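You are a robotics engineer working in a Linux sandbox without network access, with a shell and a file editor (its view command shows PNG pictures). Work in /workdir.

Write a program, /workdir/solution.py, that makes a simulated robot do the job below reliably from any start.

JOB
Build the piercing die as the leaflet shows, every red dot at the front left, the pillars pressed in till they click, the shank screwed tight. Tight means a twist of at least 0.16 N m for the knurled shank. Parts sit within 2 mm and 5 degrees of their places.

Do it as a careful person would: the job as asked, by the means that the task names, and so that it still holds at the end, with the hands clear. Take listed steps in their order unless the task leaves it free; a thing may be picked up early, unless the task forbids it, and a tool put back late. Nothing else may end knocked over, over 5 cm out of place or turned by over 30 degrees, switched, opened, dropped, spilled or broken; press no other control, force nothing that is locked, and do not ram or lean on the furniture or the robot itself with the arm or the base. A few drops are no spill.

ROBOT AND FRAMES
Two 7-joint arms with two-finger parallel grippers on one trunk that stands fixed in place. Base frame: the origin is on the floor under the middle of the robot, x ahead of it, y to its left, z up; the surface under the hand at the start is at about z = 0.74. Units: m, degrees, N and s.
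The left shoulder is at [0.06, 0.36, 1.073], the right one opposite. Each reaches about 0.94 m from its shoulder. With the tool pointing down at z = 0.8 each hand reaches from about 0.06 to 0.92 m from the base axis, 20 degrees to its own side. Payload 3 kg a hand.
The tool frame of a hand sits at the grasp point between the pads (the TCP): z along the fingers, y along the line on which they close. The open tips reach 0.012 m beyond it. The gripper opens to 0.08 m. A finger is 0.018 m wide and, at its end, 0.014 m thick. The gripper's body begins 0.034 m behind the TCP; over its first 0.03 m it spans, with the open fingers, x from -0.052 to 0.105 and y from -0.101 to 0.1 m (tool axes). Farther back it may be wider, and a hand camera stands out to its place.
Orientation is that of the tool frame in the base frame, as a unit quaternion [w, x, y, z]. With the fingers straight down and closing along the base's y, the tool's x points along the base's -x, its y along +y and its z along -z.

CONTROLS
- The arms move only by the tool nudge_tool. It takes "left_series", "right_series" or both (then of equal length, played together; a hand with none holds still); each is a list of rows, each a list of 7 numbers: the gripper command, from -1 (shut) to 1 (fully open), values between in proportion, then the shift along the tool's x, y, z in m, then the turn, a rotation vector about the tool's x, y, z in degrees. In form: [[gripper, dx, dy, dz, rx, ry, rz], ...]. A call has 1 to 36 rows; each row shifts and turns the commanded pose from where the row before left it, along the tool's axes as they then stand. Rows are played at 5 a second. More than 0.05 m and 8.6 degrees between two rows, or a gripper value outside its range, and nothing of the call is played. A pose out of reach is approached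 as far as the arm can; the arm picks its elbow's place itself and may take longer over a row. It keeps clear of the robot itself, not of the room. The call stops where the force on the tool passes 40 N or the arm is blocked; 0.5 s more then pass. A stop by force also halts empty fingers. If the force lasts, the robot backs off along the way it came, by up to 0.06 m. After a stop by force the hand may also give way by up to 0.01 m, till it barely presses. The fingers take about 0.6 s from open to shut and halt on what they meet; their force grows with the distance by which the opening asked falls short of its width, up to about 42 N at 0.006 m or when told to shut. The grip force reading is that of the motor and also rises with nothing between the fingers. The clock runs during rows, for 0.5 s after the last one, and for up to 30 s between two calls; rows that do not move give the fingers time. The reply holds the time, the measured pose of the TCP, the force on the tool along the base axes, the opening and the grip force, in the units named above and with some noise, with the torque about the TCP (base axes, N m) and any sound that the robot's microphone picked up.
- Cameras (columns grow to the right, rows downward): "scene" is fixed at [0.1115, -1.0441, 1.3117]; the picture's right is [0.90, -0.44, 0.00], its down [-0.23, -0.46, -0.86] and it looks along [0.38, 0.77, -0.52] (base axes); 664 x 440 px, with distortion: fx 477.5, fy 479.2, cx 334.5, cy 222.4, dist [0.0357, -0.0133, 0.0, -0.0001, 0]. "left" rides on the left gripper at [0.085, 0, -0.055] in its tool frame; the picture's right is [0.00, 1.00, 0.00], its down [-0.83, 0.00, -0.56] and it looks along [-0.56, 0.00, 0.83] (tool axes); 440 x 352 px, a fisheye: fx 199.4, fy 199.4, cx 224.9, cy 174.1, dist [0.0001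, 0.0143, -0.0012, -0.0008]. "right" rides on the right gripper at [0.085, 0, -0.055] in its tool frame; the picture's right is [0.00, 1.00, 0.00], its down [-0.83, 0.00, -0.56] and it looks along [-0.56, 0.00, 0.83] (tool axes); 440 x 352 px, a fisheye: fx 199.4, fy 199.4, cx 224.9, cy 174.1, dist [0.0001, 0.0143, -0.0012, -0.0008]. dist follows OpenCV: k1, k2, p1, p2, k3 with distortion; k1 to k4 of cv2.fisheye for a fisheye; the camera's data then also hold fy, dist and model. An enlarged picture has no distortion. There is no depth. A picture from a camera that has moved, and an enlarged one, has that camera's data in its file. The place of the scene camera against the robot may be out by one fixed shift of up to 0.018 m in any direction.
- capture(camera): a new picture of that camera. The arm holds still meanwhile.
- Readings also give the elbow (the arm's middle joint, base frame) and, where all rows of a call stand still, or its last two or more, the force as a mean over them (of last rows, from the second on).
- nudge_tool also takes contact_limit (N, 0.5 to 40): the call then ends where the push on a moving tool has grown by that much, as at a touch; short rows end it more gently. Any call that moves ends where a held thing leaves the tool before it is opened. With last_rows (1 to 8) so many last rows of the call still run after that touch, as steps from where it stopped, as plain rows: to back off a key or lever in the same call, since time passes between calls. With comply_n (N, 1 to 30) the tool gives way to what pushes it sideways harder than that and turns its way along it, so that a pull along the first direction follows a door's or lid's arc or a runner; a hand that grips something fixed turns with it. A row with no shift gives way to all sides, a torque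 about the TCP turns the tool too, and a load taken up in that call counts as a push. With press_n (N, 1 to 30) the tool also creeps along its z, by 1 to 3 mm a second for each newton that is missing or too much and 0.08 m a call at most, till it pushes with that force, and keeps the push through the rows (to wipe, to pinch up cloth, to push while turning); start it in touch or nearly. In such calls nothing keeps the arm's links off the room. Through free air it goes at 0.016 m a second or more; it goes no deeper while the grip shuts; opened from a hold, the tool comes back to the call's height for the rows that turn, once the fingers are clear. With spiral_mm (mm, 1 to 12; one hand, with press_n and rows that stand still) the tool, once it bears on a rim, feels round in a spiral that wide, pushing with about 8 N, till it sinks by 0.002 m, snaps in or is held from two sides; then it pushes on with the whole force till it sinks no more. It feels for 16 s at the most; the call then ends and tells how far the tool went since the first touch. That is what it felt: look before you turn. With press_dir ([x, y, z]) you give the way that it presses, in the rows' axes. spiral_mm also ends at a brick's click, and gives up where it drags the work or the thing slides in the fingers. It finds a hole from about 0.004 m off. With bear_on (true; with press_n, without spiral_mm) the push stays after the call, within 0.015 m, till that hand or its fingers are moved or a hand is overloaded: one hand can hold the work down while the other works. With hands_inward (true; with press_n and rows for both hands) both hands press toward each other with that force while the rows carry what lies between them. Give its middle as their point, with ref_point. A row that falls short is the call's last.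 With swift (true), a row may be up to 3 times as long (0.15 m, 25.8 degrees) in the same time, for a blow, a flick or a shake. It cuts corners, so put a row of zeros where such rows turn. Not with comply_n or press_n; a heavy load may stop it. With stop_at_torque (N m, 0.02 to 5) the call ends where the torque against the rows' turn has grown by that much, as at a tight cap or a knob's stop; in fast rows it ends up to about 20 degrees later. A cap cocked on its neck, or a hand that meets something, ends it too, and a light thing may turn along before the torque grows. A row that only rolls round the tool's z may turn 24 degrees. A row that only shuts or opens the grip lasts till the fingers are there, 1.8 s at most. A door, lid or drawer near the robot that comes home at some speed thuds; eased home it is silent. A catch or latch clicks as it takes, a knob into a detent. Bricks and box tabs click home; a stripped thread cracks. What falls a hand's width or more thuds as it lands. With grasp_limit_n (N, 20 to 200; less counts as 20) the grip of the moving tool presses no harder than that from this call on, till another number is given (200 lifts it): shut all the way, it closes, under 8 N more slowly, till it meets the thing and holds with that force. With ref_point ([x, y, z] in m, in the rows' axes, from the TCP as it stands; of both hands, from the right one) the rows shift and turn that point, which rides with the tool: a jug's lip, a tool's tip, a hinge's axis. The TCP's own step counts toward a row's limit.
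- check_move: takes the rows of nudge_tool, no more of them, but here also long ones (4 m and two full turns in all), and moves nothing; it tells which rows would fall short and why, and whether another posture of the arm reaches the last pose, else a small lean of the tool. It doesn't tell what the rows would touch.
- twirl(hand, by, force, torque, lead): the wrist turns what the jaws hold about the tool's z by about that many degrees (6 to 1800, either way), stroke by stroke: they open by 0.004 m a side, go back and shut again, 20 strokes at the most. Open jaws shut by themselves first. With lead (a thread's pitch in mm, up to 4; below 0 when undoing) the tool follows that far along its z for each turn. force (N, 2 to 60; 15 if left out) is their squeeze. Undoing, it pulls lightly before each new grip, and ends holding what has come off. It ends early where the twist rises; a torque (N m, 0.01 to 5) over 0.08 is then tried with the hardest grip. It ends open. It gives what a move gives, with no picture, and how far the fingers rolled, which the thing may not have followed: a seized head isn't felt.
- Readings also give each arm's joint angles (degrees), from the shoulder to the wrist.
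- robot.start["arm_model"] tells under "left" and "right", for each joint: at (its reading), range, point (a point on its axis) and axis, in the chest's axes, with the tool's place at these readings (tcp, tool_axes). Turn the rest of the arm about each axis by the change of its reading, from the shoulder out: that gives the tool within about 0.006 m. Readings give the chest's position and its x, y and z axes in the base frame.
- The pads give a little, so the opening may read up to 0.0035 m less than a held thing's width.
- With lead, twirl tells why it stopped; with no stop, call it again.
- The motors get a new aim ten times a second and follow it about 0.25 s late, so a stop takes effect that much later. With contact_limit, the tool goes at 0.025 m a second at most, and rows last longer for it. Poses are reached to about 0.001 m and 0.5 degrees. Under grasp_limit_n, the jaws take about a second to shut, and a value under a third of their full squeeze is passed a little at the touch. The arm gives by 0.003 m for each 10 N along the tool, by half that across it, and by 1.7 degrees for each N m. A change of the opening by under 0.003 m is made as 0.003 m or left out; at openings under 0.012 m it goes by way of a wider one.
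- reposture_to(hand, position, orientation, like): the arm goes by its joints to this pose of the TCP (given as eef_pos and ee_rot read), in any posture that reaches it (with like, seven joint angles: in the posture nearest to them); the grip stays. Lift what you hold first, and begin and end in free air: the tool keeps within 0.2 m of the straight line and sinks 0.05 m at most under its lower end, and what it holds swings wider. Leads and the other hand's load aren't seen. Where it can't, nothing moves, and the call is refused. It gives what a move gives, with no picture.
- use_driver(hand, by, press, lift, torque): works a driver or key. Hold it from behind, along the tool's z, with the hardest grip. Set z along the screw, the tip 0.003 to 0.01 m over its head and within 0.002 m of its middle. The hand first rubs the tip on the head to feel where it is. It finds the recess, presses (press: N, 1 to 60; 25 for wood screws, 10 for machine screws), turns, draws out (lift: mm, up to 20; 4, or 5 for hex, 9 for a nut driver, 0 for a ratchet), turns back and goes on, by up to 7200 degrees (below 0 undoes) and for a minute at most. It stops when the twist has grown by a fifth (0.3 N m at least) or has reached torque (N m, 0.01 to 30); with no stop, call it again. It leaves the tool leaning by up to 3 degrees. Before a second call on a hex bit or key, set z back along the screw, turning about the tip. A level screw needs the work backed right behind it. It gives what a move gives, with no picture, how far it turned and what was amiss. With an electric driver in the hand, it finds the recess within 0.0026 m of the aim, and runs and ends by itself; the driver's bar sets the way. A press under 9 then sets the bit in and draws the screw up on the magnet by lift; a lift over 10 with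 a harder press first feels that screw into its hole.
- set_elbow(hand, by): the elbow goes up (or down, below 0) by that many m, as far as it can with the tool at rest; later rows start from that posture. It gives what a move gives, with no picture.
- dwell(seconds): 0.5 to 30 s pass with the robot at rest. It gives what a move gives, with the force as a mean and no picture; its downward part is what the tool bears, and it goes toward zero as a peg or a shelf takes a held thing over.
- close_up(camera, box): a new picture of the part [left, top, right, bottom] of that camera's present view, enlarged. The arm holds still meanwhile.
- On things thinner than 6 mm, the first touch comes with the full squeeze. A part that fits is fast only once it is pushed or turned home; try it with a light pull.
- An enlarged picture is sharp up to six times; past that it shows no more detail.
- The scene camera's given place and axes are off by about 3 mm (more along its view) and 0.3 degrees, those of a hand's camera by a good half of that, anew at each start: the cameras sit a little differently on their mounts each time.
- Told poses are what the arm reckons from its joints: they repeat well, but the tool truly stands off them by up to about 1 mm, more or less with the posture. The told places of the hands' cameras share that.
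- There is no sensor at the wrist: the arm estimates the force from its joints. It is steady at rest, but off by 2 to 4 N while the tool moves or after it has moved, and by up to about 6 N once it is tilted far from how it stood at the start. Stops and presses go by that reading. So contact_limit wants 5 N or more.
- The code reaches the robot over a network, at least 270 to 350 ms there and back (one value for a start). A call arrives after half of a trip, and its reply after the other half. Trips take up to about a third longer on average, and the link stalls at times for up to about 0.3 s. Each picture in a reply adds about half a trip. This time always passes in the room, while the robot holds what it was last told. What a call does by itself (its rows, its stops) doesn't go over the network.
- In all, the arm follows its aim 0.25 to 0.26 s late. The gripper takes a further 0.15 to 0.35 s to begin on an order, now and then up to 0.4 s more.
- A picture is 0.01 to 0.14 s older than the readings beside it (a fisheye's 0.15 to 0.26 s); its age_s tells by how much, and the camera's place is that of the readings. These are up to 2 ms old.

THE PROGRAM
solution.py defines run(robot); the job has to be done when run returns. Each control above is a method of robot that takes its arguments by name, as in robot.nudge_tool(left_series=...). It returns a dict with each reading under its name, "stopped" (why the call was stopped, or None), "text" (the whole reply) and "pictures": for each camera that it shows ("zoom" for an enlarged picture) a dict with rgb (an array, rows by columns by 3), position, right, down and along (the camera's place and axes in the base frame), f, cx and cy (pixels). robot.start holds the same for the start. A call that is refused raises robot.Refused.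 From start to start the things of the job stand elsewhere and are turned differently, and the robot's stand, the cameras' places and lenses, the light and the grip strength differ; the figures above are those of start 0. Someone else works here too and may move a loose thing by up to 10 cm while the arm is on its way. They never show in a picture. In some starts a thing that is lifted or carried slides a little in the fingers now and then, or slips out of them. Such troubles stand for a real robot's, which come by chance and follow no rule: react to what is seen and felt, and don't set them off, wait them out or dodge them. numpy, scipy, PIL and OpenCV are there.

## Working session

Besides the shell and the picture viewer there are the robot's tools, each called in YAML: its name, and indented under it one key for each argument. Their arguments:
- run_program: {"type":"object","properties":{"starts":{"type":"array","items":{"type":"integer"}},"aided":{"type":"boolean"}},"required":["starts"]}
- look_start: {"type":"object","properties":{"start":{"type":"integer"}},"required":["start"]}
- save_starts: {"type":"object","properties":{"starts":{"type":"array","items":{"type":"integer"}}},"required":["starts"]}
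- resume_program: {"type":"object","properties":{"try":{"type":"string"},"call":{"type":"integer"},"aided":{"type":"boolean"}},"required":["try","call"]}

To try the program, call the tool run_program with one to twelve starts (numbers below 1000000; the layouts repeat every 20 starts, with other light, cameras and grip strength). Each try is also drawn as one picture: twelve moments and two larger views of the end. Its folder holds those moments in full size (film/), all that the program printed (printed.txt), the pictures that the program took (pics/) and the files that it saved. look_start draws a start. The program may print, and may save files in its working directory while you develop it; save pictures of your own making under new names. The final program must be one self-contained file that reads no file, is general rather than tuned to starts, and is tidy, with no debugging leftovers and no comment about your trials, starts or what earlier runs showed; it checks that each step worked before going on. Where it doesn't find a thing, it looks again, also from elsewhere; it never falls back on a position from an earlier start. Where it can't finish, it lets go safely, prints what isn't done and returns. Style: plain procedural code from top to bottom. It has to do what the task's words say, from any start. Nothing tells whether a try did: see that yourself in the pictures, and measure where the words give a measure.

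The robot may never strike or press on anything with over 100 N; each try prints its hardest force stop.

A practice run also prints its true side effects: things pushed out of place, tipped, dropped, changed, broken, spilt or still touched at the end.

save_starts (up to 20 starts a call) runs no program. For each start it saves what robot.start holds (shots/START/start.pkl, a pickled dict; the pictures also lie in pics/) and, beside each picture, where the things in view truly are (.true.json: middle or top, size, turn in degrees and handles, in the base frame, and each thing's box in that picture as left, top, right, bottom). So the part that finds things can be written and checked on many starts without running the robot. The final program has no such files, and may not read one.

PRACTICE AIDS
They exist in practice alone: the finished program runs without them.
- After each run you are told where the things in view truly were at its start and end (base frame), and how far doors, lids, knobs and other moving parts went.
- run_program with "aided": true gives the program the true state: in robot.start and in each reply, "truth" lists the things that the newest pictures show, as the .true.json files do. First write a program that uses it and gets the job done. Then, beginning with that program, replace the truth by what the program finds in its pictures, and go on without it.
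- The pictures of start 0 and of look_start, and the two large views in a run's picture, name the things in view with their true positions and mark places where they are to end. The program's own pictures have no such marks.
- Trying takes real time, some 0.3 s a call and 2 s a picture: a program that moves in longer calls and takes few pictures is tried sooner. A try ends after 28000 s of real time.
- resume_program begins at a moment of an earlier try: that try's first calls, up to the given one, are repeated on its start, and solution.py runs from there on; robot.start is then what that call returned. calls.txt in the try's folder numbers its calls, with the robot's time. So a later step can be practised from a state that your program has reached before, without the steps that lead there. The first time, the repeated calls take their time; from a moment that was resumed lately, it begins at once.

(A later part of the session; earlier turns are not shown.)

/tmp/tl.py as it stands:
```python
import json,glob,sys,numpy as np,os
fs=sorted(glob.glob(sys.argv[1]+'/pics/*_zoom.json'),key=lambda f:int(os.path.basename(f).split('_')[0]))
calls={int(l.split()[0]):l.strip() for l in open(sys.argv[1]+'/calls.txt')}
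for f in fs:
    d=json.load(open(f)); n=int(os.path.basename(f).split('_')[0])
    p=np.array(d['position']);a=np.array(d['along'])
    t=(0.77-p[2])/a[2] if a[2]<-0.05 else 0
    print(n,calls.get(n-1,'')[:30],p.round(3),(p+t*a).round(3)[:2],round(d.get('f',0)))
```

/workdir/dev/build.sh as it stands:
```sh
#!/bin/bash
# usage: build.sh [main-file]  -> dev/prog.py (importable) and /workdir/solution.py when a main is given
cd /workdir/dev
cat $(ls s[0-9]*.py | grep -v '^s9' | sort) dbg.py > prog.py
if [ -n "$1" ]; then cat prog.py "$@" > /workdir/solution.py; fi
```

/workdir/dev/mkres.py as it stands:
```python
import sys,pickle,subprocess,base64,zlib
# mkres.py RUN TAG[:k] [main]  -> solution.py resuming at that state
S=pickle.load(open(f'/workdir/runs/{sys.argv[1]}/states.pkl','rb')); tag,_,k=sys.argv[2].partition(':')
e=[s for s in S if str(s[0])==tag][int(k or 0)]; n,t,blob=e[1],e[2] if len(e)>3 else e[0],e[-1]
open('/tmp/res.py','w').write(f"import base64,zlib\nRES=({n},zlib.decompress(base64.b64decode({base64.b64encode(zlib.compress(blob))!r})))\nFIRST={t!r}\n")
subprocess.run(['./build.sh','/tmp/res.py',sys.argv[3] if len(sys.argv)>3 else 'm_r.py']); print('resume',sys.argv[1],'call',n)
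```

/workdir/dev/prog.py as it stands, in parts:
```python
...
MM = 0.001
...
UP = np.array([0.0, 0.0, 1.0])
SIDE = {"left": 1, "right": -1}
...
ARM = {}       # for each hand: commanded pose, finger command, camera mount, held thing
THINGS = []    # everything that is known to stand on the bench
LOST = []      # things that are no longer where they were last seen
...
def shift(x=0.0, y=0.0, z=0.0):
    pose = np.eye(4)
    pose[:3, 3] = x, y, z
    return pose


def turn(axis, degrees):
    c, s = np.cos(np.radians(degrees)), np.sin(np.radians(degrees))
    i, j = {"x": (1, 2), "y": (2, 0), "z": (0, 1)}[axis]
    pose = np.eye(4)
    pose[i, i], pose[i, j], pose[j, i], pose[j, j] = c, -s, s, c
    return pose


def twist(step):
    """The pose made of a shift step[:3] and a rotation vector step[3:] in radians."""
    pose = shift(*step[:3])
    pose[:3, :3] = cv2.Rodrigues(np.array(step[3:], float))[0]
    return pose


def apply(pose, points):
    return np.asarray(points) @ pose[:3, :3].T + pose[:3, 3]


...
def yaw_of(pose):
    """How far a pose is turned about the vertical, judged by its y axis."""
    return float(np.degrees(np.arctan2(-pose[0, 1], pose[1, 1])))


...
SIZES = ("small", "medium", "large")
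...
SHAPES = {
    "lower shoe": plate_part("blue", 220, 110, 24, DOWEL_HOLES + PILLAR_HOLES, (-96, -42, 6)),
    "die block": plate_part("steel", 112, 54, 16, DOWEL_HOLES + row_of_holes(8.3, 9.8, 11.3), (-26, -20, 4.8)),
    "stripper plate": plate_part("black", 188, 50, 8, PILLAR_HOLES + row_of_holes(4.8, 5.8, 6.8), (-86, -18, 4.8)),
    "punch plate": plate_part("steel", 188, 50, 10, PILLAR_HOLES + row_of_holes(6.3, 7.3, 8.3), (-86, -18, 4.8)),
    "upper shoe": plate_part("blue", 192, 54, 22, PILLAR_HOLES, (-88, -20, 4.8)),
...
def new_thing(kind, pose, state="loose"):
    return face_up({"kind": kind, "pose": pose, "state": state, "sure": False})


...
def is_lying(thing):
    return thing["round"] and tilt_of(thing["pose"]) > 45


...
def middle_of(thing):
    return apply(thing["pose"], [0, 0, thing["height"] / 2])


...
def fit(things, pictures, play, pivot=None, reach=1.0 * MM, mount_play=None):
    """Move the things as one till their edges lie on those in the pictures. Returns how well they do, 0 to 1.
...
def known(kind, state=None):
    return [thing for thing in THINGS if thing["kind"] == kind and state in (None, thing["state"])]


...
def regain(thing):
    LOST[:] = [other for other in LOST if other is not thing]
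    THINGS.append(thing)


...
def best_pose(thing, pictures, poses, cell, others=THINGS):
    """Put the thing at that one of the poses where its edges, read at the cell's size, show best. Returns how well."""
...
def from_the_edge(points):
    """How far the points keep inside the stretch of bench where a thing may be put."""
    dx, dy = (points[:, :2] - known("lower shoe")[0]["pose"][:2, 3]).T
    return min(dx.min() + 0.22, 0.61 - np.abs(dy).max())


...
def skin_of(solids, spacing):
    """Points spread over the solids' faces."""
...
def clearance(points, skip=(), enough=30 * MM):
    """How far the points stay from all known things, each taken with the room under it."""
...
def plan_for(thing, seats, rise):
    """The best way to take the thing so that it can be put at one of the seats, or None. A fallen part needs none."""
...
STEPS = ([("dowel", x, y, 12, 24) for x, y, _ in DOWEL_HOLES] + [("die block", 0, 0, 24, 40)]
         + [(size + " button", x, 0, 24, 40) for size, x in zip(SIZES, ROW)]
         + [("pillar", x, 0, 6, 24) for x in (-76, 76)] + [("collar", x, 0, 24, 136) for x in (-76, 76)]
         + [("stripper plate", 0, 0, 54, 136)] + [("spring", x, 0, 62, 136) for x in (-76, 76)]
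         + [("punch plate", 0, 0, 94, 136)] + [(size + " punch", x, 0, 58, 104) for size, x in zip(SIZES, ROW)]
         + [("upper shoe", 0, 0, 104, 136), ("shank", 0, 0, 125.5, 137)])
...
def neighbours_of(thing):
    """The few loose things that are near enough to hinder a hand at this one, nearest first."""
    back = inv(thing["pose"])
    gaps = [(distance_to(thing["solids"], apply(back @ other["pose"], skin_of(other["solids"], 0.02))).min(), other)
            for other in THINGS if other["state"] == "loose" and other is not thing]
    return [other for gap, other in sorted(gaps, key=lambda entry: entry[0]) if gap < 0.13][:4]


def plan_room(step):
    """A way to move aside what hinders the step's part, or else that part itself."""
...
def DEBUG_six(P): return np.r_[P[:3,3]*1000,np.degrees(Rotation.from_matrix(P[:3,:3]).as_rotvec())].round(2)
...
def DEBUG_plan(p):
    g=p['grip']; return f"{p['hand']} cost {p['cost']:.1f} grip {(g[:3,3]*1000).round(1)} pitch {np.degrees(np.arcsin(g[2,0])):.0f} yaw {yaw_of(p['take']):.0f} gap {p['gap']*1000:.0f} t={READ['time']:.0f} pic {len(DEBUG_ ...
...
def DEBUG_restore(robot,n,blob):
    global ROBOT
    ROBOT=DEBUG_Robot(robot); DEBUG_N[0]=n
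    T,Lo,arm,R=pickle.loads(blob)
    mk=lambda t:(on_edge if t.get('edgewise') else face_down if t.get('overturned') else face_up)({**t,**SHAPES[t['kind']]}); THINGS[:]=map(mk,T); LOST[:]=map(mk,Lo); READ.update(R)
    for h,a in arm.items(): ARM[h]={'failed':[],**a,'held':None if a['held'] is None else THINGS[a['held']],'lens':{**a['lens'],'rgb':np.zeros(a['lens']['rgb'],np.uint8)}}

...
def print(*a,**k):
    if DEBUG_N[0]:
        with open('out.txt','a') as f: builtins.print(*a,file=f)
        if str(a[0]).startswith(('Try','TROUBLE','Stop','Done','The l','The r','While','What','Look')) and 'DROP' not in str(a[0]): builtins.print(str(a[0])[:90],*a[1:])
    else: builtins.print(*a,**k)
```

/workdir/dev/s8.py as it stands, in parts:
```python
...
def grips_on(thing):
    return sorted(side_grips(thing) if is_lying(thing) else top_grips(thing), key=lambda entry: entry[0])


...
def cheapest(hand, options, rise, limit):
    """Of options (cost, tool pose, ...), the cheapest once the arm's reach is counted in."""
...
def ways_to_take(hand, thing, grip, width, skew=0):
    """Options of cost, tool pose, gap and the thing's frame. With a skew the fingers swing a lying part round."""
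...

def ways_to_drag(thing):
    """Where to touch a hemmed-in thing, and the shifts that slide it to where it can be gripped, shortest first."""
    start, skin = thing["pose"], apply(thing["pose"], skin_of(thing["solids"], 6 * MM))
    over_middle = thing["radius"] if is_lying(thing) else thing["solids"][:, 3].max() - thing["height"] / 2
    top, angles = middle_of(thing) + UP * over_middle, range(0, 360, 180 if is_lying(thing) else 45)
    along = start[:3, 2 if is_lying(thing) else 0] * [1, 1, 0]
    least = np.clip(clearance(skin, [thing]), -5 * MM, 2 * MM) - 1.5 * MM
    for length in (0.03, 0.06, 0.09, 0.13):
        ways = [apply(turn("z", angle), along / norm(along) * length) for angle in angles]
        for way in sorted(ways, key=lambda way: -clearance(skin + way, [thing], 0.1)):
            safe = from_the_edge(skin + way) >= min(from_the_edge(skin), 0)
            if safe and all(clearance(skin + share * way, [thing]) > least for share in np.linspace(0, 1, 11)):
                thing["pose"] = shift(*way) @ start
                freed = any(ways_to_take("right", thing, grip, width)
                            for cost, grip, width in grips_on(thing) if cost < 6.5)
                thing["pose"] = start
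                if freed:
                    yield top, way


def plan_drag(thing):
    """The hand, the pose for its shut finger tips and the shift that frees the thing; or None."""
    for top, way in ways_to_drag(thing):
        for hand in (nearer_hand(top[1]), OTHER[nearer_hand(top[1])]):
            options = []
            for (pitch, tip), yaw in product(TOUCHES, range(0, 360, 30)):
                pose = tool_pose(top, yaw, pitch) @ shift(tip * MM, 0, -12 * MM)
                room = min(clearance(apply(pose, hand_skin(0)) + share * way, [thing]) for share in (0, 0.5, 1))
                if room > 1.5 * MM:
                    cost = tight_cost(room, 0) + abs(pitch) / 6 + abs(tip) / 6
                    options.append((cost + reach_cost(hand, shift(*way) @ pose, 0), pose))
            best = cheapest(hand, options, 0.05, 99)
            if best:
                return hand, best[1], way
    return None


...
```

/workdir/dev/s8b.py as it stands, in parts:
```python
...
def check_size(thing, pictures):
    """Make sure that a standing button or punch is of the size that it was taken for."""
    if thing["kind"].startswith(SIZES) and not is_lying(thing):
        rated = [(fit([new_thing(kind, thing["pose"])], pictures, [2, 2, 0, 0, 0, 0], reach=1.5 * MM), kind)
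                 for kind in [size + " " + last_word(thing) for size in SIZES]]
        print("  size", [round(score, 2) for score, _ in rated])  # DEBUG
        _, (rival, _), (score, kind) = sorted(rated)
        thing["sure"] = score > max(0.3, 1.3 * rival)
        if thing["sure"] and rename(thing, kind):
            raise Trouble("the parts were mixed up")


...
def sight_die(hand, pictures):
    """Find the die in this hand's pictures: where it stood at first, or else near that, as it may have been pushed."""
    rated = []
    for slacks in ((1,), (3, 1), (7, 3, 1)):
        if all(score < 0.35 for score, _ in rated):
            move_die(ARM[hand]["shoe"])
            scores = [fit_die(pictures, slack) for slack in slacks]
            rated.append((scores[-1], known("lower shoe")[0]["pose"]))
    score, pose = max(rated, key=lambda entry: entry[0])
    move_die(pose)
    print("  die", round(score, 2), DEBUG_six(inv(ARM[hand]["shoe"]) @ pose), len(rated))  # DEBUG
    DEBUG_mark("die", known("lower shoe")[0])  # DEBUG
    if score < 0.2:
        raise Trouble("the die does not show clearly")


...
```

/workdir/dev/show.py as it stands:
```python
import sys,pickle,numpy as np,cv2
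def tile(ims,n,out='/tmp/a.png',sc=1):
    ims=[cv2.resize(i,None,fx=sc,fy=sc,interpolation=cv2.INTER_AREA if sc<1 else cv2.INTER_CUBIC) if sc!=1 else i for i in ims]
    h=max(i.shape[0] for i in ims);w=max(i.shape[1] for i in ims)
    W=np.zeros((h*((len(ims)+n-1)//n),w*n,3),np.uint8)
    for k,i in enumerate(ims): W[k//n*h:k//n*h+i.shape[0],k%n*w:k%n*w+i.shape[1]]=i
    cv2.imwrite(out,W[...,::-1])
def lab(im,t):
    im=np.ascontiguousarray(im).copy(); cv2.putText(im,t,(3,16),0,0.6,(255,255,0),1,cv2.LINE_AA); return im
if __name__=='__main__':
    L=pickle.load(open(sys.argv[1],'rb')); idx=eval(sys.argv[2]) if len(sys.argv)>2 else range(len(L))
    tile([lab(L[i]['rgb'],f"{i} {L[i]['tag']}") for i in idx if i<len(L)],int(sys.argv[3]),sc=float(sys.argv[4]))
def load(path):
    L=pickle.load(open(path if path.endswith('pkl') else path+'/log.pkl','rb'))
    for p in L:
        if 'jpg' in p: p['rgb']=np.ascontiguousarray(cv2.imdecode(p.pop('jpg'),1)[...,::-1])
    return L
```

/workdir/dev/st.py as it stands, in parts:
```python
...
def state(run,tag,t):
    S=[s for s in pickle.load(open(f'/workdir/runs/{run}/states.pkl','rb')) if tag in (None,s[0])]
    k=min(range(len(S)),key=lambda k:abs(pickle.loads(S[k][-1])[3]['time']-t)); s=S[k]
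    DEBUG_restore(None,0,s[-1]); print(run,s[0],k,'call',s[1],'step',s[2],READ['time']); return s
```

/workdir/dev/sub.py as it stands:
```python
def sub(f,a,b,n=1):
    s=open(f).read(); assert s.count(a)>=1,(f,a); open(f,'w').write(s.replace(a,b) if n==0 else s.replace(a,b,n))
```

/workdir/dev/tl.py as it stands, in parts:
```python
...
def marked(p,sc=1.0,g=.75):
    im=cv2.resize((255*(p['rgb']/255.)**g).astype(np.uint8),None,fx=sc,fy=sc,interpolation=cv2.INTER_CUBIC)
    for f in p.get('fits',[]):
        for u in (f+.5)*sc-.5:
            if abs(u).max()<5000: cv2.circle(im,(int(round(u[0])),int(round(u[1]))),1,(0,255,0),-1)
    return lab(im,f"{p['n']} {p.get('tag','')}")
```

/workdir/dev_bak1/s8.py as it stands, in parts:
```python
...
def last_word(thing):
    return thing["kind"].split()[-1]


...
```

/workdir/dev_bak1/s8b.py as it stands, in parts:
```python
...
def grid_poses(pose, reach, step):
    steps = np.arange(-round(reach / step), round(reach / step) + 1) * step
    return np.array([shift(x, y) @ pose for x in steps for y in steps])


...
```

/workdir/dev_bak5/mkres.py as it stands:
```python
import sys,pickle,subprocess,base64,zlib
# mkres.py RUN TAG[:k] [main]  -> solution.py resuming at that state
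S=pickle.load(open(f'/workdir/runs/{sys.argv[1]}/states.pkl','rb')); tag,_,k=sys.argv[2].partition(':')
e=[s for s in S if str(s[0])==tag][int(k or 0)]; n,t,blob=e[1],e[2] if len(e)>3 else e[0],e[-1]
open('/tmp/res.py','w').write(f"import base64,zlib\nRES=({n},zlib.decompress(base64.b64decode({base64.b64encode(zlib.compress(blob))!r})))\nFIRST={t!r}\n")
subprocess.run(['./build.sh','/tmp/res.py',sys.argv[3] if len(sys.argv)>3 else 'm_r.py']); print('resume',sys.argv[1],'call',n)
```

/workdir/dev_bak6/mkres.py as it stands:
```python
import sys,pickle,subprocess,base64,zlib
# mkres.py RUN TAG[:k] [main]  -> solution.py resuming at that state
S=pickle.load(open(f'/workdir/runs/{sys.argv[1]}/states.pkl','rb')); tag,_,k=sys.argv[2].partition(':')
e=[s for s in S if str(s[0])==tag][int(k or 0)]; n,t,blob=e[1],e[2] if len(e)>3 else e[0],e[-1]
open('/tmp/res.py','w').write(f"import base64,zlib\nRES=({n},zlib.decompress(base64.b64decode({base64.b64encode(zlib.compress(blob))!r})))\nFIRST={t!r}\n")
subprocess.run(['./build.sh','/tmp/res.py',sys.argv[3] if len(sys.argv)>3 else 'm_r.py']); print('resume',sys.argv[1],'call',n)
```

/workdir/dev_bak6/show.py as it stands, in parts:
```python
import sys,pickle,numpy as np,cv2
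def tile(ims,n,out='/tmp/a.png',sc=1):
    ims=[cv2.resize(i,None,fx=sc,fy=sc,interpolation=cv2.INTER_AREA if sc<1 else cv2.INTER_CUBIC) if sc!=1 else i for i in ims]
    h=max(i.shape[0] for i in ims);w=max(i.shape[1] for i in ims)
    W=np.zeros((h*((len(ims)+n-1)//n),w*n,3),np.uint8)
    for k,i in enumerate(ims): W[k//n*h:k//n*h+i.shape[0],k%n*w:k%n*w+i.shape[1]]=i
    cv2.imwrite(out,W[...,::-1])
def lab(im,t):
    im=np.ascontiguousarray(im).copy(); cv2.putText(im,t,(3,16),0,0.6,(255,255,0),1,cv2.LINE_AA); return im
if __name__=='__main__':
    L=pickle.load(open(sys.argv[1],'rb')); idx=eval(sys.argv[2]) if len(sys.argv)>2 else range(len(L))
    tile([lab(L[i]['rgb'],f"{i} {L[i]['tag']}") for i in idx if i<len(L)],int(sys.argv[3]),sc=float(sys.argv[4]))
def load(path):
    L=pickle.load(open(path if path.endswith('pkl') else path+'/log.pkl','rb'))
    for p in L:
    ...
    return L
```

```bash
cd /workdir; grep -v "^   in \|^   guess" runs/048_start701/out.txt | cut -c1-200 | sed -n '42,100p'; echo ==========; grep -v "^   in \|^   guess" runs/048_start711/out.txt | cut -c1-220 | awk '/take large punch/{f=1} f' | head -90; grep -B12 -A6 "fell short" runs/048_start711/out.txt | cut -c1-330
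```

```text
  die 0.69 [-0.43  0.34  0.32  0.    0.   -0.08] 1
  hold 0.65 [-0.01 -0.01  0.01 -0.01  0.02  0.02] 0.0538
  die 0.65 [-0.37  0.35  0.19  0.    0.   -0.08] 1
   end -1.5 [ 0.7 -0.4  5.6] [-0.4  0.2  0.4]
  after die block 0.65 [-0.35 -0.06  0.42]
take small button right cost 0.8 grip [ 0.  0. 20.] pitch -0 yaw 15 gap 32 t=357 pic 70
  size [0.2, 0.22, 0.25]
  look 0.19 [-3.62  0.09 -0.02  0.    0.    0.  ]
Trying again, as the small button is not where it was.
   at 364.3 pic 71 [array([ 450.67, -214.67,  740.  ,    0.  ,    0.  ,   15.  ])]
  inspect [ 451. -215.  747.] [0.18] 381.3
  inspect [ 457. -215.  747.] [0.22] 407.9
  inspect [406. -97. 755.] [0.22] 419.3
  inspect [ 575. -215.  787.] [0.22] 431.9
  inspect [ 575. -163.  787.] [0.2] 443.2
  inspect [412. -55. 755.] [0.18] 454.7
  inspect [ 428. -398.  757.] [0.18] 468.5
  reposture right [-39. -30.  -0. 144.  -0.  66. -39.] [-37. -30.  -1. 144.  -0.  66. -38.] [-0.64  0.7   0.4  -0.23 -0.11 -0.23] 476.9 None
  inspect [ 452. -211.  747.] [0.2] 586.8
  inspect [406. -97. 755.] [0.2] 606.8
  inspect [ 575. -215.  787.] [0.21] 619.4
  inspect [ 575. -163.  787.] [0.21] 630.8
  inspect [412. -55. 755.] [0.12] 651.3
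  inspect [ 428. -398.  757.] [0.22] 665.2
  inspect [418. -13. 755.] [0.16] 687.0
  reposture left [-39. -30.   0. 144.   0.  66. -39.] [-37. -30.  -1. 144.  -0.  66. -38.] [-0.08 -0.51  0.14  0.   -0.23  0.23] 738.6 None
  inspect [ 452. -216.  747.] [0.22] 792.9
  inspect [406. -97. 755.] [0.2] 812.3
  inspect [ 575. -215.  787.] [0.18] 825.2
  inspect [ 575. -163.  787.] [0.22] 836.8
  inspect [412. -55. 755.] [0.13] 857.8
  inspect [ 428. -398.  757.] [0.27] 871.5
  inspect [418. -13. 755.] [0.12] 893.3
  search small button 0.27 [ 450.67 -214.67  740.      0.      0.     15.  ]  
  inspect [ 451. -214.  747.] [0.22] 908.9
  inspect [ 457. -215.  747.] [0.21] 935.2
  inspect [406. -97. 755.] [0.19] 946.5
  inspect [ 575. -215.  787.] [0.21] 959.2
  inspect [ 575. -163.  787.] [0.24] 970.6
  inspect [412. -55. 755.] [0.12] 991.1
  inspect [ 428. -398.  757.] [0.18] 1005.1
  inspect [ 452. -211.  747.] [0.21] 1086.0
  inspect [406. -97. 755.] [0.26] 1106.0
  inspect [ 575. -215.  787.] [0.2] 1118.7
  inspect [ 575. -163.  787.] [0.23] 1130.1
  inspect [412. -55. 755.] [0.13] 1150.9
  inspect [ 428. -398.  757.] [0.21] 1164.9
  inspect [418. -13. 755.] [0.21] 1187.0
  inspect [ 452. -216.  747.] [0.21] 1285.5
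  inspect [406. -97. 755.] [0.19] 1304.5
  inspect [ 575. -215.  787.] [0.21] 1317.1
  inspect [ 575. -163.  787.] [0.21] 1328.4
  inspect [412. -55. 755.] [0.23] 1348.8
  inspect [ 428. -398.  757.] [0.28] 1362.6
  inspect [418. -13. 755.] [0.18] 1374.5
  search small button 0.28 [ 450.67 -214.67  740.      0.      0.     15.  ]  
Stopping, as the small button could not be brought to its place. Not fitted: small button, medium button, large button, pillar, pillar, collar, collar, stripper plate, spring, spring, punch plate, sma
peak MB 238
==========
take large punch right cost 0.8 grip [ 0.  0. 50.] pitch -0 yaw -30 gap 38 t=1367 pic 204
  reposture right [-39. -30.  -0. 144.  -0.  66. -39.] [-37. -30.  -1. 144.  -1.  66. -38.] [ 0.72 -0.95 -0.13  0.23 -0.11 -0.  ] 1380.3 None
  size [0.14, 0.2, 0.67]
  look 0.53 [2.84 0.19 0.07 0.   0.   0.  ]
  neighbour shank 0.83 [0.36 0.05]
  size [0.16, 0.2, 0.63]
  look 0.57 [-0.15  0.1   0.37  0.    0.   -0.  ]
  hold 0.58 [-0.1  -0.18  0.15 -0.23 -0.17 -0.  ] 0.019
put ('large punch', 25, 0, 58, 104) right 90 0.01 1395.8 208
      1401.6 right {} err [  17.1 -110.8    2.7] [ 0.1 -0.  34.5] F [-0.3, 2.2, 0.2] T [-0.32, 0.05, 0.0] w 0.0 q [-28   5  37 139  -6  37 -42] stopped in row 22 (right hand): the held thing left the tool {'heard': 'thud
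Trying again, as the large punch slipped out of the right hand.
   at 1401.6 pic 208 [array([ 541.55, -276.79,  868.66,   -0.06,   -0.29,   55.69])]
  inspect [ 521. -287.  750.] [0.77] 1439.2
  search large punch 0.77 [ 552.95 -287.07  745.01  119.69    1.01 -133.47]  
drag large punch right [ 525.12 -293.54  770.04 -127.28  127.28    0.  ] [0.03   0.0005 0.    ] 1439.2
  look 0.57 [-0.31  0.4   0.63  0.38  0.48 -0.02]
      1469.5 right {'contact_limit': 7} err [ 0.2 -0.4  4.4] [-0.1  0.1 -0.2] F [-0.6, 1.0, -1.7] T [-0.14, 0.08, 0.17] w 0.0 q [-28  30  29 138 -43  21 -51] stopped in row 9 (right hand): F changed by as much as was a {
  dragged [-4.2  2.8  8.3] [29.1  1.2  2.3]
  reposture right [-39. -30.  -0. 144.  -0.  66. -39.] [-37. -30.  -1. 144.  -1.  66. -38.] [ 0.74 -0.85  0.13  0.11 -0.23 -0.  ] 1491.6 None
  inspect [ 549. -285.  750.] [0.83] 1501.9
  search large punch 0.83 [ 581.84 -285.42  745.01  120.09    0.18 -133.91]  
drag large punch right [ 554.   -291.51  770.04 -127.28  127.28    0.  ] [-0.03   -0.0001  0.    ] 1501.9
  look 0.55 [-0.18  0.62  0.59  0.24  0.2  -0.01]
      1531.2 right {'contact_limit': 7} err [0.1 0.3 4. ] [-0.1 -0.1  0.1] F [-1.3, 1.8, 0.0] T [-0.33, -0.04, 0.11] w 0.0 q [-16  29  20 134 -28  20 -62] stopped in row 10 (right hand): F changed by as much as was  {}
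  dragged [1.6 1.9 7.3] [-27.9   0.5   2.9]
  inspect [ 521. -284.  750.] [0.79] 1558.0
  search large punch 0.79 [ 553.31 -285.09  745.01  120.16    0.04 -133.98]  
drag large punch right [ 525.48 -291.11  770.04 -127.28  127.28    0.  ] [0.03 0.   0.  ] 1558.0
  look 0.57 [ 0.09  0.    0.6   0.06  0.24 -0.01]
      1588.2 right {'contact_limit': 7} err [0.8 0.4 4.5] [-0.  -0.2 -0.2] F [-0.5, 3.1, -0.5] T [-0.35, 0.0, 0.01] w 0.0 q [-16  27  20 139 -30  17 -60] stopped in row 10 (right hand): F changed by as much as was  {}
  dragged [-4.   0.6  7.5] [30.3 -0.1  2.6]
  inspect [ 550. -284.  750.] [0.81] 1608.7
  search large punch 0.81 [ 582.46 -284.83  745.01  120.05    0.27 -133.86]  
drag large punch right [ 554.62 -290.95  770.04 -127.28  127.28    0.  ] [-0.03   -0.0001  0.    ] 1608.7
  look 0.55 [ 0.31  0.53  0.47  0.18  0.1  -0.01]
      1638.0 right {'contact_limit': 7} err [ 0.3 -0.3  4.6] [0.  0.3 0.2] F [-1.5, 3.4, -1.1] T [-0.45, -0.05, 0.2] w 0.0 q [-19  30  22 134 -32  21 -59] stopped in row 9 (right hand): F changed by as much as was a {}
  dragged [1.1 2.  6.6] [-28.6   0.6   2.9]
  inspect [ 520. -284.  750.] [0.77] 1680.9
  search large punch 0.77 [ 552.49 -284.44  745.01  120.12    0.11 -133.95]  
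drag large punch right [ 524.66 -290.49  770.04 -127.28  127.28    0.  ] [0.03   0.0001 0.    ] 1680.9
  look 0.56 [-0.07  0.2   0.59  0.37  0.67 -0.02]
      1710.9 right {'contact_limit': 7} err [ 0.3 -0.   4.4] [-0.1  0.2  0. ] F [-0.5, 2.0, 1.7] T [-0.06, 0.05, 0.08] w 0.0 q [-33  32  35 137 -49  24 -46] stopped in row 9 (right hand): F changed by as much as was a {}
  dragged [-2.3  1.1  6.4] [29.5  0.5  2.6]
  reposture right [-39. -30.  -0. 144.  -0.  66. -39.] [-37. -30.  -1. 144.  -1.  66. -38.] [ 0.4  -0.85 -0.07  0.   -0.11  0.11] 1723.5 None
  inspect [ 548. -283.  750.] [0.77] 1737.3
  search large punch 0.77 [ 580.83 -283.44  745.01  119.91    0.56 -133.71]  
drag large punch right [ 553.   -289.7   770.04 -127.28  127.28    0.  ] [-0.03   -0.0003  0.    ] 1737.3
  look 0.55 [ 0.14  0.57  0.81  0.21  0.19 -0.01]
      1766.3 right {'contact_limit': 7} err [ 1.4 -0.   4.5] [-0.2 -0.1 -0.2] F [-1.5, 2.5, -0.3] T [-0.33, 0.02, 0.08] w 0.0 q [-18  30  22 134 -31  21 -60] stopped in row 8 (right hand): F changed by as much as was a {
  dragged [2.1 1.6 5.8] [-28.6   0.8   2.8]
  inspect [ 519. -282.  750.] [0.82] 1809.3
  search large punch 0.82 [ 551.1  -282.95  745.01  120.02    0.33 -133.83]  
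drag large punch right [ 523.27 -289.1   770.04 -127.28  127.28    0.  ] [0.03   0.0002 0.    ] 1809.3
  look 0.55 [ 0.01  0.29  0.37  0.52  0.69 -0.03]
      1838.5 right {'contact_limit': 7} err [ 0.1 -0.1  4.8] [ 0.2  0.  -0. ] F [-0.8, 1.4, -1.1] T [-0.2, 0.06, 0.13] w 0.0 q [-34  32  35 138 -50  23 -46] stopped in row 9 (right hand): F changed by as much as was a {}
  dragged [-4.5  3.   8.4] [30.   0.4  2.6]
  reposture right [-39. -30.  -0. 144.  -0.  66. -39.] [-37. -30.  -1. 144.  -1.  66. -38.] [ 0.57 -1.41 -0.22  0.11 -0.11  0.11] 1850.8 None
  inspect [ 548. -282.  750.] [0.77] 1864.6
  search large punch 0.77 [ 580.49 -282.49  745.01  120.02    0.33 -133.83]  
drag large punch right [ 552.65 -288.64  770.04 -127.28  127.28    0.  ] [-0.03   -0.0002  0.    ] 1864.6
  look 0.53 [-0.12  0.54  0.98  0.49  0.44 -0.02]
      1893.2 right {'contact_limit': 7} err [ 0.1 -0.7  4.2] [-0.2  0.   0.1] F [-0.9, 1.5, -1.1] T [-0.1, 0.12, 0.15] w 0.0 q [-17  30  21 134 -30  21 -60] stopped in row 10 (right hand): F changed by as much as was  {}
  dragged [-2.2  0.8  6. ] [-28.5   0.3   2.8]
  inspect [ 518. -282.  750.] [0.81] 1936.0
  search large punch 0.81 [ 550.52 -282.45  745.01  120.07    0.23 -133.88]  
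drag large punch right [ 522.68 -288.56  770.04 -127.28  127.28    0.  ] [0.03   0.0001 0.    ] 1936.0
  look 0.56 [-0.1   0.47  0.44  0.47  0.49 -0.02]
      1966.5 right {'contact_limit': 7} err [0.8 0.5 4.2] [-0.1 -0.2  0.3] F [-1.6, 2.1, -0.4] T [-0.24, 0.08, 0.17] w 0.0 q [-31  31  32 138 -46  22 -48] stopped in row 9 (right hand): F changed by as much as was a {}
  dragged [-4.   1.3  7.8] [29.   0.1  2.8]
  reposture right [-39. -30.  -0. 144.  -0.  66. -39.] [-37. -30.  -1. 144.  -1.  66. -38.] [ 0.91 -1.11 -0.15  0.   -0.11  0.23] 1978.9 None
  inspect [ 545. -282.  750.] [0.71] 1992.6
  search large punch 0.71 [ 577.96 -281.95  745.01  119.78    0.83 -133.56]  
drag large punch right [ 550.13 -278.99  772.67 -114.04  114.04   24.24] [-0.03   -0.0004  0.    ] 1992.6
  look 0.53 [ 0.38  0.7   0.94 -0.45 -0.41  0.02]
      2022.0 right {'contact_limit': 7} err [ 0.4 -0.4  3.9] [ 0.1 -0.1  0.1] F [-0.7, 3.6, -0.3] T [-0.2, 0.1, 0.07] w 0.0 q [ -33   34   36  136   17   17 -108] stopped in row 10 (right hand): F changed by as much as w
  dragged [-2.6  2.5  7.3] [-28.9  -0.5   3.2]
  reposture right [-39. -30.  -0. 144.  -0.  66. -39.] [-37. -30.  -1. 144.  -1.  66. -38.] [ 0.6  -0.92 -0.47 -0.11 -0.11  0.  ] 2036.2 None
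  inspect [ 516. -282.  750.] [0.77] 2049.7
  search large punch 0.77 [ 548.56 -282.32  745.01  119.85    0.68 -133.64]  
drag large punch right [ 520.73 -279.3   772.67 -114.04  114.04   24.24] [0.03   0.0003 0.    ] 2049.7
  look 0.55 [ 0.36  0.14  0.7  -0.28 -0.16  0.01]
      2080.0 right {'contact_limit': 7} err [-0.6 -0.7  4.6] [0.3 0.3 0.1] F [-1.0, 1.3, -1.9] T [0.07, 0.06, 0.19] w 0.0 q [ -30   30   35  141   29   15 -117] stopped in row 9 (right hand): F changed by as much as was 
  dragged [-1.2  1.5  4.8] [31.  -0.3  2.7]
  inspect [ 546. -282.  750.] [0.81] 2101.0
  search large punch 0.81 [ 578.65 -282.68  745.01  119.87    0.64 -133.67]  
drag large punch right [ 550.82 -288.98  770.04 -127.28  127.28    0.  ] [-0.03   -0.0003  0.    ] 2101.0
  look 0.54 [-0.    0.63  0.26  0.29  0.33 -0.01]
      2130.1 right {'contact_limit': 7} err [-0.4 -0.1  4.3] [-0.2  0.   0. ] F [-1.9, 1.1, 0.2] T [-0.19, 0.17, 0.2] w 0.0 q [-15  29  19 135 -28  20 -62] stopped in row 9 (right hand): F changed by as much as was a {}
  dragged [0.9 3.8 6.5] [-27.9  -0.2   2.9]
  inspect [ 517. -282.  750.] [0.78] 2156.6
   in 49.1 [ 0.3 -2.4  1.4] [-0.1 -0.1 49. ]
   in 43.1 [-0.3 -0.3  0.6] [-0.4  0.3 43.3]
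   in 37.1 [-0.2  0.  -0.1] [-0.4  0.1 36.8]
   in 31.1 [ 0.5  0.4 -1. ] [-0.4  0.1 31.5]
   in 25.1 [-0.6  0.3  0.3] [-0.4  0.1 25.2]
   end 20.0 [-0.6  0.3 -0.6] [-0.3  0.2 20.3]
  after spring 0.47 [ 1.22 -0.35 -4.68]
take punch plate left cost 3.7 grip [ 0.  0. 13.] pitch -0 yaw 92 gap 68 t=1091 pic 173
  short: : row 2 (row 2: the arm would meet the other arm; short by 0.004 m and 3.0 degrees) | right_eef_pos: [0.3597, -0.5984, 1.0997] | right_force: [0.1, 2.6, 0.2] | right_torque: [-0.2, 0.04, 0.03] | right_width: 0.0406 | right_grip_force: 0.1 | left joints allow a turn about the tool's z of: [30.0, 0.0]
  reposture left [-39. -30.   0. 144.   0.  66. -39.] [-37. -30.  -2. 144.  -1.  66. -38.] [ 0.08  0.18 -0.14  0.11  0.34 -0.11] 1115.7 None
  short: ow 9 (row 9: the arm would meet the other arm; short by 0.017 m and 3.0 degrees) | right_eef_pos: [0.3596, -0.5984, 1.0998] | right_force: [-0.5, 2.5, -0.5] | right_torque: [-0.22, 0.09, 0.09] | right_width: 0.0406 | right_grip_force: 0.1 | left joints allow a turn about the tool's z of: [30.0, 0.0]
  reposture left [-39. -30.   0. 144.   0.  66. -39.] [-38. -30.  -0. 144.  -0.  66. -38.] [-0.02  0.08 -0.64  0.   -0.23  0.  ] 1143.3 None
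Trying again, as the left hand was stopped on its way: it fell short.
   at 1143.3 pic 173 []
take punch plate left cost 5.1 grip [22.  0. 13.] pitch -0 yaw 92 gap 68 t=1143 pic 173
  look 0.78 [ 0.33 -0.22  0.56  0.    0.    0.13]
  dot [ True  True] [ 0.39 -0.08]
  neighbour upper shoe 0.63 [-0.63  0.58]
  look 0.75 [ 0.28 -0.11  0.14  0.    0.   -0.01]
```

```bash
cd /workdir/dev; cat > t13.py <<'E'
from tl import *
import time
run='048_start711'
S=pickle.load(open(f'/workdir/runs/{run}/states.pkl','rb'))
builtins.print([(s[0],s[1]) for s in S if s[1]>600][:14])
L=pickle.load(open(f'/workdir/runs/{run}/log.pkl','rb'))
e=[s for s in S if s[0]=='search' and s[2]==16][1]
class R: pass
DEBUG_restore(R(),0,e[-1])
t=LOST[0]; regain(t); t['pose']=shift(.55295,-.28707,.74501)@twist(np.r_[0,0,0,np.radians([119.69,1.01,-133.47])])
for o in THINGS: builtins.print(o['kind'],o['state'],o['pose'][:3,3].round(3),round(yaw_of(o['pose'])))
start=t['pose']
for dx in (0,0.03,0.06,0.09,0.13,-0.03,-0.06):
    t['pose']=shift(dx)@start; t0=time.time(); p=plan_for(t,[],0.05)
    builtins.print(dx,p and DEBUG_plan(p),round(time.time()-t0,1),round(clearance(apply(t['pose'],skin_of(t['solids'],6*MM)),[t])*1000))
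t['pose']=start
builtins.print([o['kind'] for o in neighbours_of(t)])
t0=time.time(); p=plan_room(STEPS[16]); builtins.print('room',p and (p['thing']['kind'],DEBUG_plan(p)),time.time()-t0)
i=[k for k,p in enumerate(L) if p.get('tag','').startswith('inspect large')][0]
ims=[]
for k in (i-3,i-1,i):
    p=L[k]; p['rgb']=np.ascontiguousarray(cv2.imdecode(p['jpg'],1)[...,::-1]); ims.append(marked(p,1.0))
tile(ims,3)
E
python3 t13.py; grep -n "def tile" -A8 show.py
```

```text
[('seat', 613), (15, 631), ('seat', 648), (16, 667), ('search', 680), ('search', 700), ('search', 719), ('search', 736), ('search', 752), ('search', 772), ('search', 790), ('search', 810), ('search', 828), ('search', 848)]
lower shoe fixed [ 0.524 -0.141  0.74 ] -90
leaflet fixed [ 0.711 -0.021  0.74 ] 4
die block fitted [ 0.524 -0.141  0.764] -90
punch plate fitted [ 0.524 -0.141  0.834] -90
upper shoe loose [ 0.437 -0.365  0.74 ] -92
stripper plate fitted [ 0.524 -0.141  0.794] -90
collar fitted [ 0.524 -0.065  0.764] 30
spring fitted [ 0.524 -0.217  0.802] -45
spring fitted [ 0.524 -0.065  0.802] 30
shank loose [ 0.565 -0.499  0.758] 0
pillar fitted [ 0.524 -0.065  0.746] 30
pillar fitted [ 0.524 -0.217  0.746] 15
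rack fixed [ 0.565 -0.425  0.74 ] -90
rack fixed [0.565 0.145 0.74 ] 90
dowel fitted [ 0.509 -0.097  0.752] 30
dowel fitted [ 0.535 -0.187  0.752] 15
medium button fitted [ 0.524 -0.141  0.764] 90
large button fitted [ 0.524 -0.166  0.764] 90
small button fitted [ 0.524 -0.117  0.764] 30
small punch fitted [ 0.524 -0.117  0.798] 45
medium punch fitted [ 0.524 -0.141  0.798] 90
collar fitted [ 0.524 -0.217  0.764] 15
large punch loose [ 0.553 -0.287  0.745] -179
0 None 2.4 11
0.03 None 2.0 9
0.06 right cost 10.2 grip [-9.2  0.  28. ] pitch 70 yaw 1 gap 32 t=1476 pic 0 0.5 6
0.09 right cost 0.3 grip [-6.8  0.  28. ] pitch -90 yaw -179 gap 32 t=1476 pic 0 0.0 12
0.13 right cost 0.3 grip [-6.8  0.  28. ] pitch -90 yaw -179 gap 32 t=1476 pic 0 0.0 30
-0.03 left cost 10.7 grip [-11.2   0.   28. ] pitch -50 yaw -179 gap 32 t=1476 pic 0 0.5 -2
-0.06 None 0.8 -21
['upper shoe']
room None 6.877849102020264
2:def tile(ims,n,out='/tmp/a.png',sc=1):
3-    ims=[cv2.resize(i,None,fx=sc,fy=sc,interpolation=cv2.INTER_AREA if sc<1 else cv2.INTER_CUBIC) if sc!=1 else i for i in ims]
4-    h=max(i.shape[0] for i in ims);w=max(i.shape[1] for i in ims)
5-    W=np.zeros((h*((len(ims)+n-1)//n),w*n,3),np.uint8)
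6-    for k,i in enumerate(ims): W[k//n*h:k//n*h+i.shape[0],k%n*w:k%n*w+i.shape[1]]=i
7-    cv2.imwrite(out,W[...,::-1])
8-def lab(im,t):
9-    im=np.ascontiguousarray(im).copy(); cv2.putText(im,t,(3,16),0,0.6,(255,255,0),1,cv2.LINE_AA); return im
10-if __name__=='__main__':
```

```bash
cd /workdir/dev; python3 - <<'E'
from sub import sub
s=open('s8.py').read()
a=s.index('def ways_to_drag(');b=s.index('def plan_drag(')
s=s[:a]+'''def can_take(thing, pose, limit):
    """Whether, with the thing in this pose, one of the better grips on it would cost a hand less than the limit."""
    before, thing["pose"] = thing["pose"], pose
    found = any(cheapest(hand, ways_to_take(hand, thing, grip, width), 0.09, limit)
                for cost, grip, width in grips_on(thing) if cost < 6.5 for hand in SIDE)
    thing["pose"] = before
    return found


def ways_to_drag(thing):
    """The shifts that slide a hemmed-in thing to where it can be gripped, the best first, or else give it more room."""
    start, skin = thing["pose"], apply(thing["pose"], skin_of(thing["solids"], 6 * MM))
    along, room = start[:3, 2 if is_lying(thing) else 0] * [1, 1, 0], clearance(skin, [thing], 0.1)
    least, ways = np.clip(room, -5 * MM, 2 * MM) - 1.5 * MM, []
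    for length, angle in product((0.03, 0.06, 0.09, 0.13), range(0, 360, 180 if is_lying(thing) else 45)):
        way = apply(turn("z", angle), along / norm(along) * length)
        safe = from_the_edge(skin + way) >= min(from_the_edge(skin), 0)
        if safe and all(clearance(skin + share * way, [thing]) > least for share in np.linspace(0, 1, 11)):
            ways.append((length, clearance(skin + way, [thing], 0.1) - room, way))
    ways.sort(key=lambda entry: (entry[0], -entry[1]))
    for limit in (4, 12):
        yield from (way for _, _, way in ways if can_take(thing, shift(*way) @ start, limit))
    yield from (way for _, gain, way in ways if gain > 5 * MM)


'''+s[b:]
open('s8.py','w').write(s)
sub('s8.py','''    for top, way in ways_to_drag(thing):
''','''    over_middle = thing["radius"] if is_lying(thing) else thing["solids"][:, 3].max() - thing["height"] / 2
    top = middle_of(thing) + UP * over_middle
    for way in ways_to_drag(thing):
''')
sub('s8b.py','''        rated = [(fit([new_thing(kind, thing["pose"])], pictures, [2, 2, 0, 0, 0, 0], reach=1.5 * MM), kind)
                 for kind in [size + " " + last_word(thing) for size in SIZES]]
''','''        rated = []
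        for guess in (new_thing(size + " " + last_word(thing), thing["pose"]) for size in SIZES):
            best_pose(guess, pictures[-1:], grid_poses(thing["pose"], 5 * MM, 0.7 * MM), 1 * MM, ())
            rated.append((fit([guess], pictures, [2, 2, 0, 0, 0, 0], reach=1.5 * MM), guess["kind"]))
''')
E
./build.sh; cat > t14.py <<'E'
from tl import *
import time,glob
run='048_start711'
S=pickle.load(open(f'/workdir/runs/{run}/states.pkl','rb'))
e=[s for s in S if s[0]=='search' and s[2]==16][1]
class R: pass
DEBUG_restore(R(),0,e[-1])
t=LOST[0]; regain(t); t['pose']=shift(.55295,-.28707,.74501)@twist(np.r_[0,0,0,np.radians([119.69,1.01,-133.47])])
t0=time.time(); p=plan_drag(t); builtins.print(p[0],DEBUG_six(p[1]),p[2],time.time()-t0)
# the size check on logged close looks, under each of the three names
prog.rename=lambda thing,kind: thing.update(verdict=kind)
prog.print=lambda *a: OUT.append(a[1])
tot=bad=unsure=0
for run in ['048_start701','048_start702','048_start711','048_start717','047_start709','047_start713','042_start622','042_start630','042_start631','042_start639','044_start707']:
    L=pickle.load(open(f'/workdir/runs/{run}/log.pkl','rb')); st=pickle.load(open(f'/workdir/runs/{run}/state.pkl','rb'))
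    for h,a in st['arm'].items(): ARM[h]=dict(a)
    for i,p in enumerate(L):
        tag=p.get('tag','')
        if tag.startswith('look') and tag[5:].startswith(SIZES):
            p['rgb']=np.ascontiguousarray(cv2.imdecode(p['jpg'],1)[...,::-1]); res=[]
            for size in SIZES:
                THINGS[:]=[new_thing(k,P,s) for k,s,P in p['things']]
                t=known(tag[5:])[0]
                if is_lying(t): continue
                kind=size+' '+last_word(t); t.update(SHAPES[kind],kind=kind)
                best_pose(t,[p],grid_poses(t['pose'],8*MM,.8*MM),MM)
                OUT=[]; check_size(t,[p]); res.append((t.get('verdict'),OUT[0])); tot+=1
            if any(r[0]!=tag[5:] for r in res): builtins.print(run,i,tag,res)
            for k in list(p):
                if k not in('tag',): del p[k]
builtins.print(tot)
E
python3 t14.py
```

```text
right [ 525.12 -293.54  770.05 -127.28  127.28    0.  ] [0.09   0.0015 0.    ] 0.8868203163146973
048_start701 70 look small button [('large button', [0.19, 0.27, 0.66]), ('large button', [0.21, 0.26, 0.67]), ('large button', [0.22, 0.26, 0.72])]
047_start709 188 look medium punch [(None, [0.3, 0.34, 0.14]), ('medium punch', [0.19, 0.47, 0.15]), ('medium punch', [0.19, 0.47, 0.26])]
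047_start713 93 look small button [('large button', [0.25, 0.26, 0.43]), ('large button', [0.26, 0.24, 0.42]), ('large button', [0.3, 0.24, 0.43])]
047_start713 95 look small button [('large button', [0.33, 0.27, 0.5]), ('large button', [0.32, 0.29, 0.5]), ('large button', [0.32, 0.29, 0.5])]
378
```

```bash
cd /workdir/dev; cat m_d.py; python3 mkres.py 048_start711 search:1; python3 - <<'E'
import pickle
S=pickle.load(open('/workdir/runs/048_start711/states.pkl','rb'))
print([(s[0],s[1],s[2]) for s in S if s[0]=='search'][:3])
E
```

```text
import random
_move, _travel = move, travel
DROP = {"left": {}, "on": False}
def travel(hand, goal, *a):
    DROP["on"] = True
    try: _travel(hand, goal, *a)
    finally: DROP["on"] = False
def move(hand, *poses, **k):
    arm = ARM[hand]; i = DEBUG_step[0]
    if DROP["on"] and arm["held"] and DROP["left"].get(i) and len(poses) > 6:
        DROP["left"][i] = 0
        n = max(3, int(len(poses) * RND.choice([0.15, 0.2, 0.3, 0.4, 0.55, 0.8])))
        rows = rows_along(arm["aim"], poses[:n + 3], 0.0, k.get("step", .04))[:36]
        for r in rows[-4:]: r[0] = float(min((arm["width"] + 0.012) / 0.04 - 1, 1))
        DEBUG_state("drop")
        note(ROBOT.nudge_tool(**{hand + "_series": rows})); arm["aim"] = measured(hand)
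        thing = arm["held"]; thing["pose"] = measured(hand) @ arm["grip"]; arm["held"] = None; arm["gap"] = READ[hand + "_width"]
        lose(thing); print("DROPPED", thing["kind"], DEBUG_six(thing["pose"]))
        raise Trouble(f"DROP {thing['kind']}")
    return _move(hand, *poses, **k)
def run(robot):
    global RND
    RND = random.Random(int(robot.start["left_eef_pos"][0] * 1e4) + int(robot.start["pictures"]["left"]["rgb"].sum()))
    set_up(DEBUG_Robot(robot))
    DROP["left"].update({i: RND.random() < 0.35 for i in range(len(STEPS))})
    try:
        survey()
        for step in STEPS:
            try: do_step(step)
            except Trouble as e:
                print("TROUBLE", e); DEBUG_dump(); leave()
                if last_word({"kind": step[0]}) not in ("dowel", "button", "punch"): break
        print("Done", READ["time"])
    except Trouble as e: print("TROUBLE",e)
    finally:
        DEBUG_dump()
    leave()
resume 048_start711 call 680
[('search', 375, 9), ('search', 680, 16), ('search', 700, 16)]
```

resume_program:
  try: "048_start711"
  call: 680

```text
start 711: the program ran to its end; ended at 1939 s after 159 calls; force stops 0; side effects: none; picture: runs/049_start711/film.png
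truly, at the start (base frame, m): dowel middle [0.565, 0.113, 0.775], turned -90.0 degrees; stop collar middle [0.452, 0.053, 0.755], turned -72.0 degrees; pillar spring middle [0.74, -0.501, 0.756], turned -92.0 degrees; dowel middle [0.565, 0.067, 0.775], turned -90.0 degrees; stop collar middle [0.648, 0.097, 0.755], turned 23.0 degrees; pillar spring middle [0.376, -0.223, 0.756], turned -85.0 degrees; small die button middle [0.437, 0.009, 0.753], turned -8.0 degrees; small punch middle [0.637, -0.297, 0.768], turned -5.0 degrees; medium die button middle [0.643, -0.06, 0.753], turned 15.0 degrees; medium punch middle [0.416, -0.574, 0.768], turned -31.0 degrees; large die button middle [0.345, -0.104, 0.753], turned -177.0 degrees; large punch middle [0.478, -0.535, 0.768], turned 104.0 degrees; die block middle [0.669, 0.344, 0.748], turned -91.0 degrees; stripper plate middle [0.396, 0.259, 0.744], turned 71.0 degrees; punch plate middle [0.305, -0.379, 0.745], turned 92.0 degrees; upper die shoe middle [0.438, -0.364, 0.756], turned -92.0 degrees
truly, at the end (base frame, m): dowel middle [0.536, -0.185, 0.766], turned -15.0 degrees; stop collar middle [0.525, -0.064, 0.779], turned -87.0 degrees; pillar spring middle [0.525, -0.065, 0.818], turned -45.0 degrees; dowel middle [0.51, -0.095, 0.766], turned -105.0 degrees; stop collar middle [0.525, -0.216, 0.779], turned 0.0 degrees; pillar spring middle [0.524, -0.215, 0.818], turned -70.0 degrees; small die button middle [0.525, -0.115, 0.777], turned -21.0 degrees; small punch middle [0.525, -0.116, 0.825], turned 39.0 degrees; medium die button middle [0.525, -0.139, 0.777], turned 75.0 degrees; large die button middle [0.525, -0.164, 0.777], turned -133.0 degrees; die block middle [0.525, -0.139, 0.772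], turned -90.0 degrees; stripper plate middle [0.525, -0.14, 0.798], turned -90.0 degrees; punch plate middle [0.525, -0.14, 0.839], turned -90.0 degrees; upper die shoe middle [0.525, -0.14, 0.86], turned -90.0 degrees; guide pillar middle [0.525, -0.216, 0.811], turned -120.0 degrees; guide pillar middle [0.525, -0.064, 0.811], turned -105.0 degrees
Trying again, as the right hand was stopped on its way: it fell short.
The right arm keeps its posture: it found no way there; nothing moved
Done 1929.5
```

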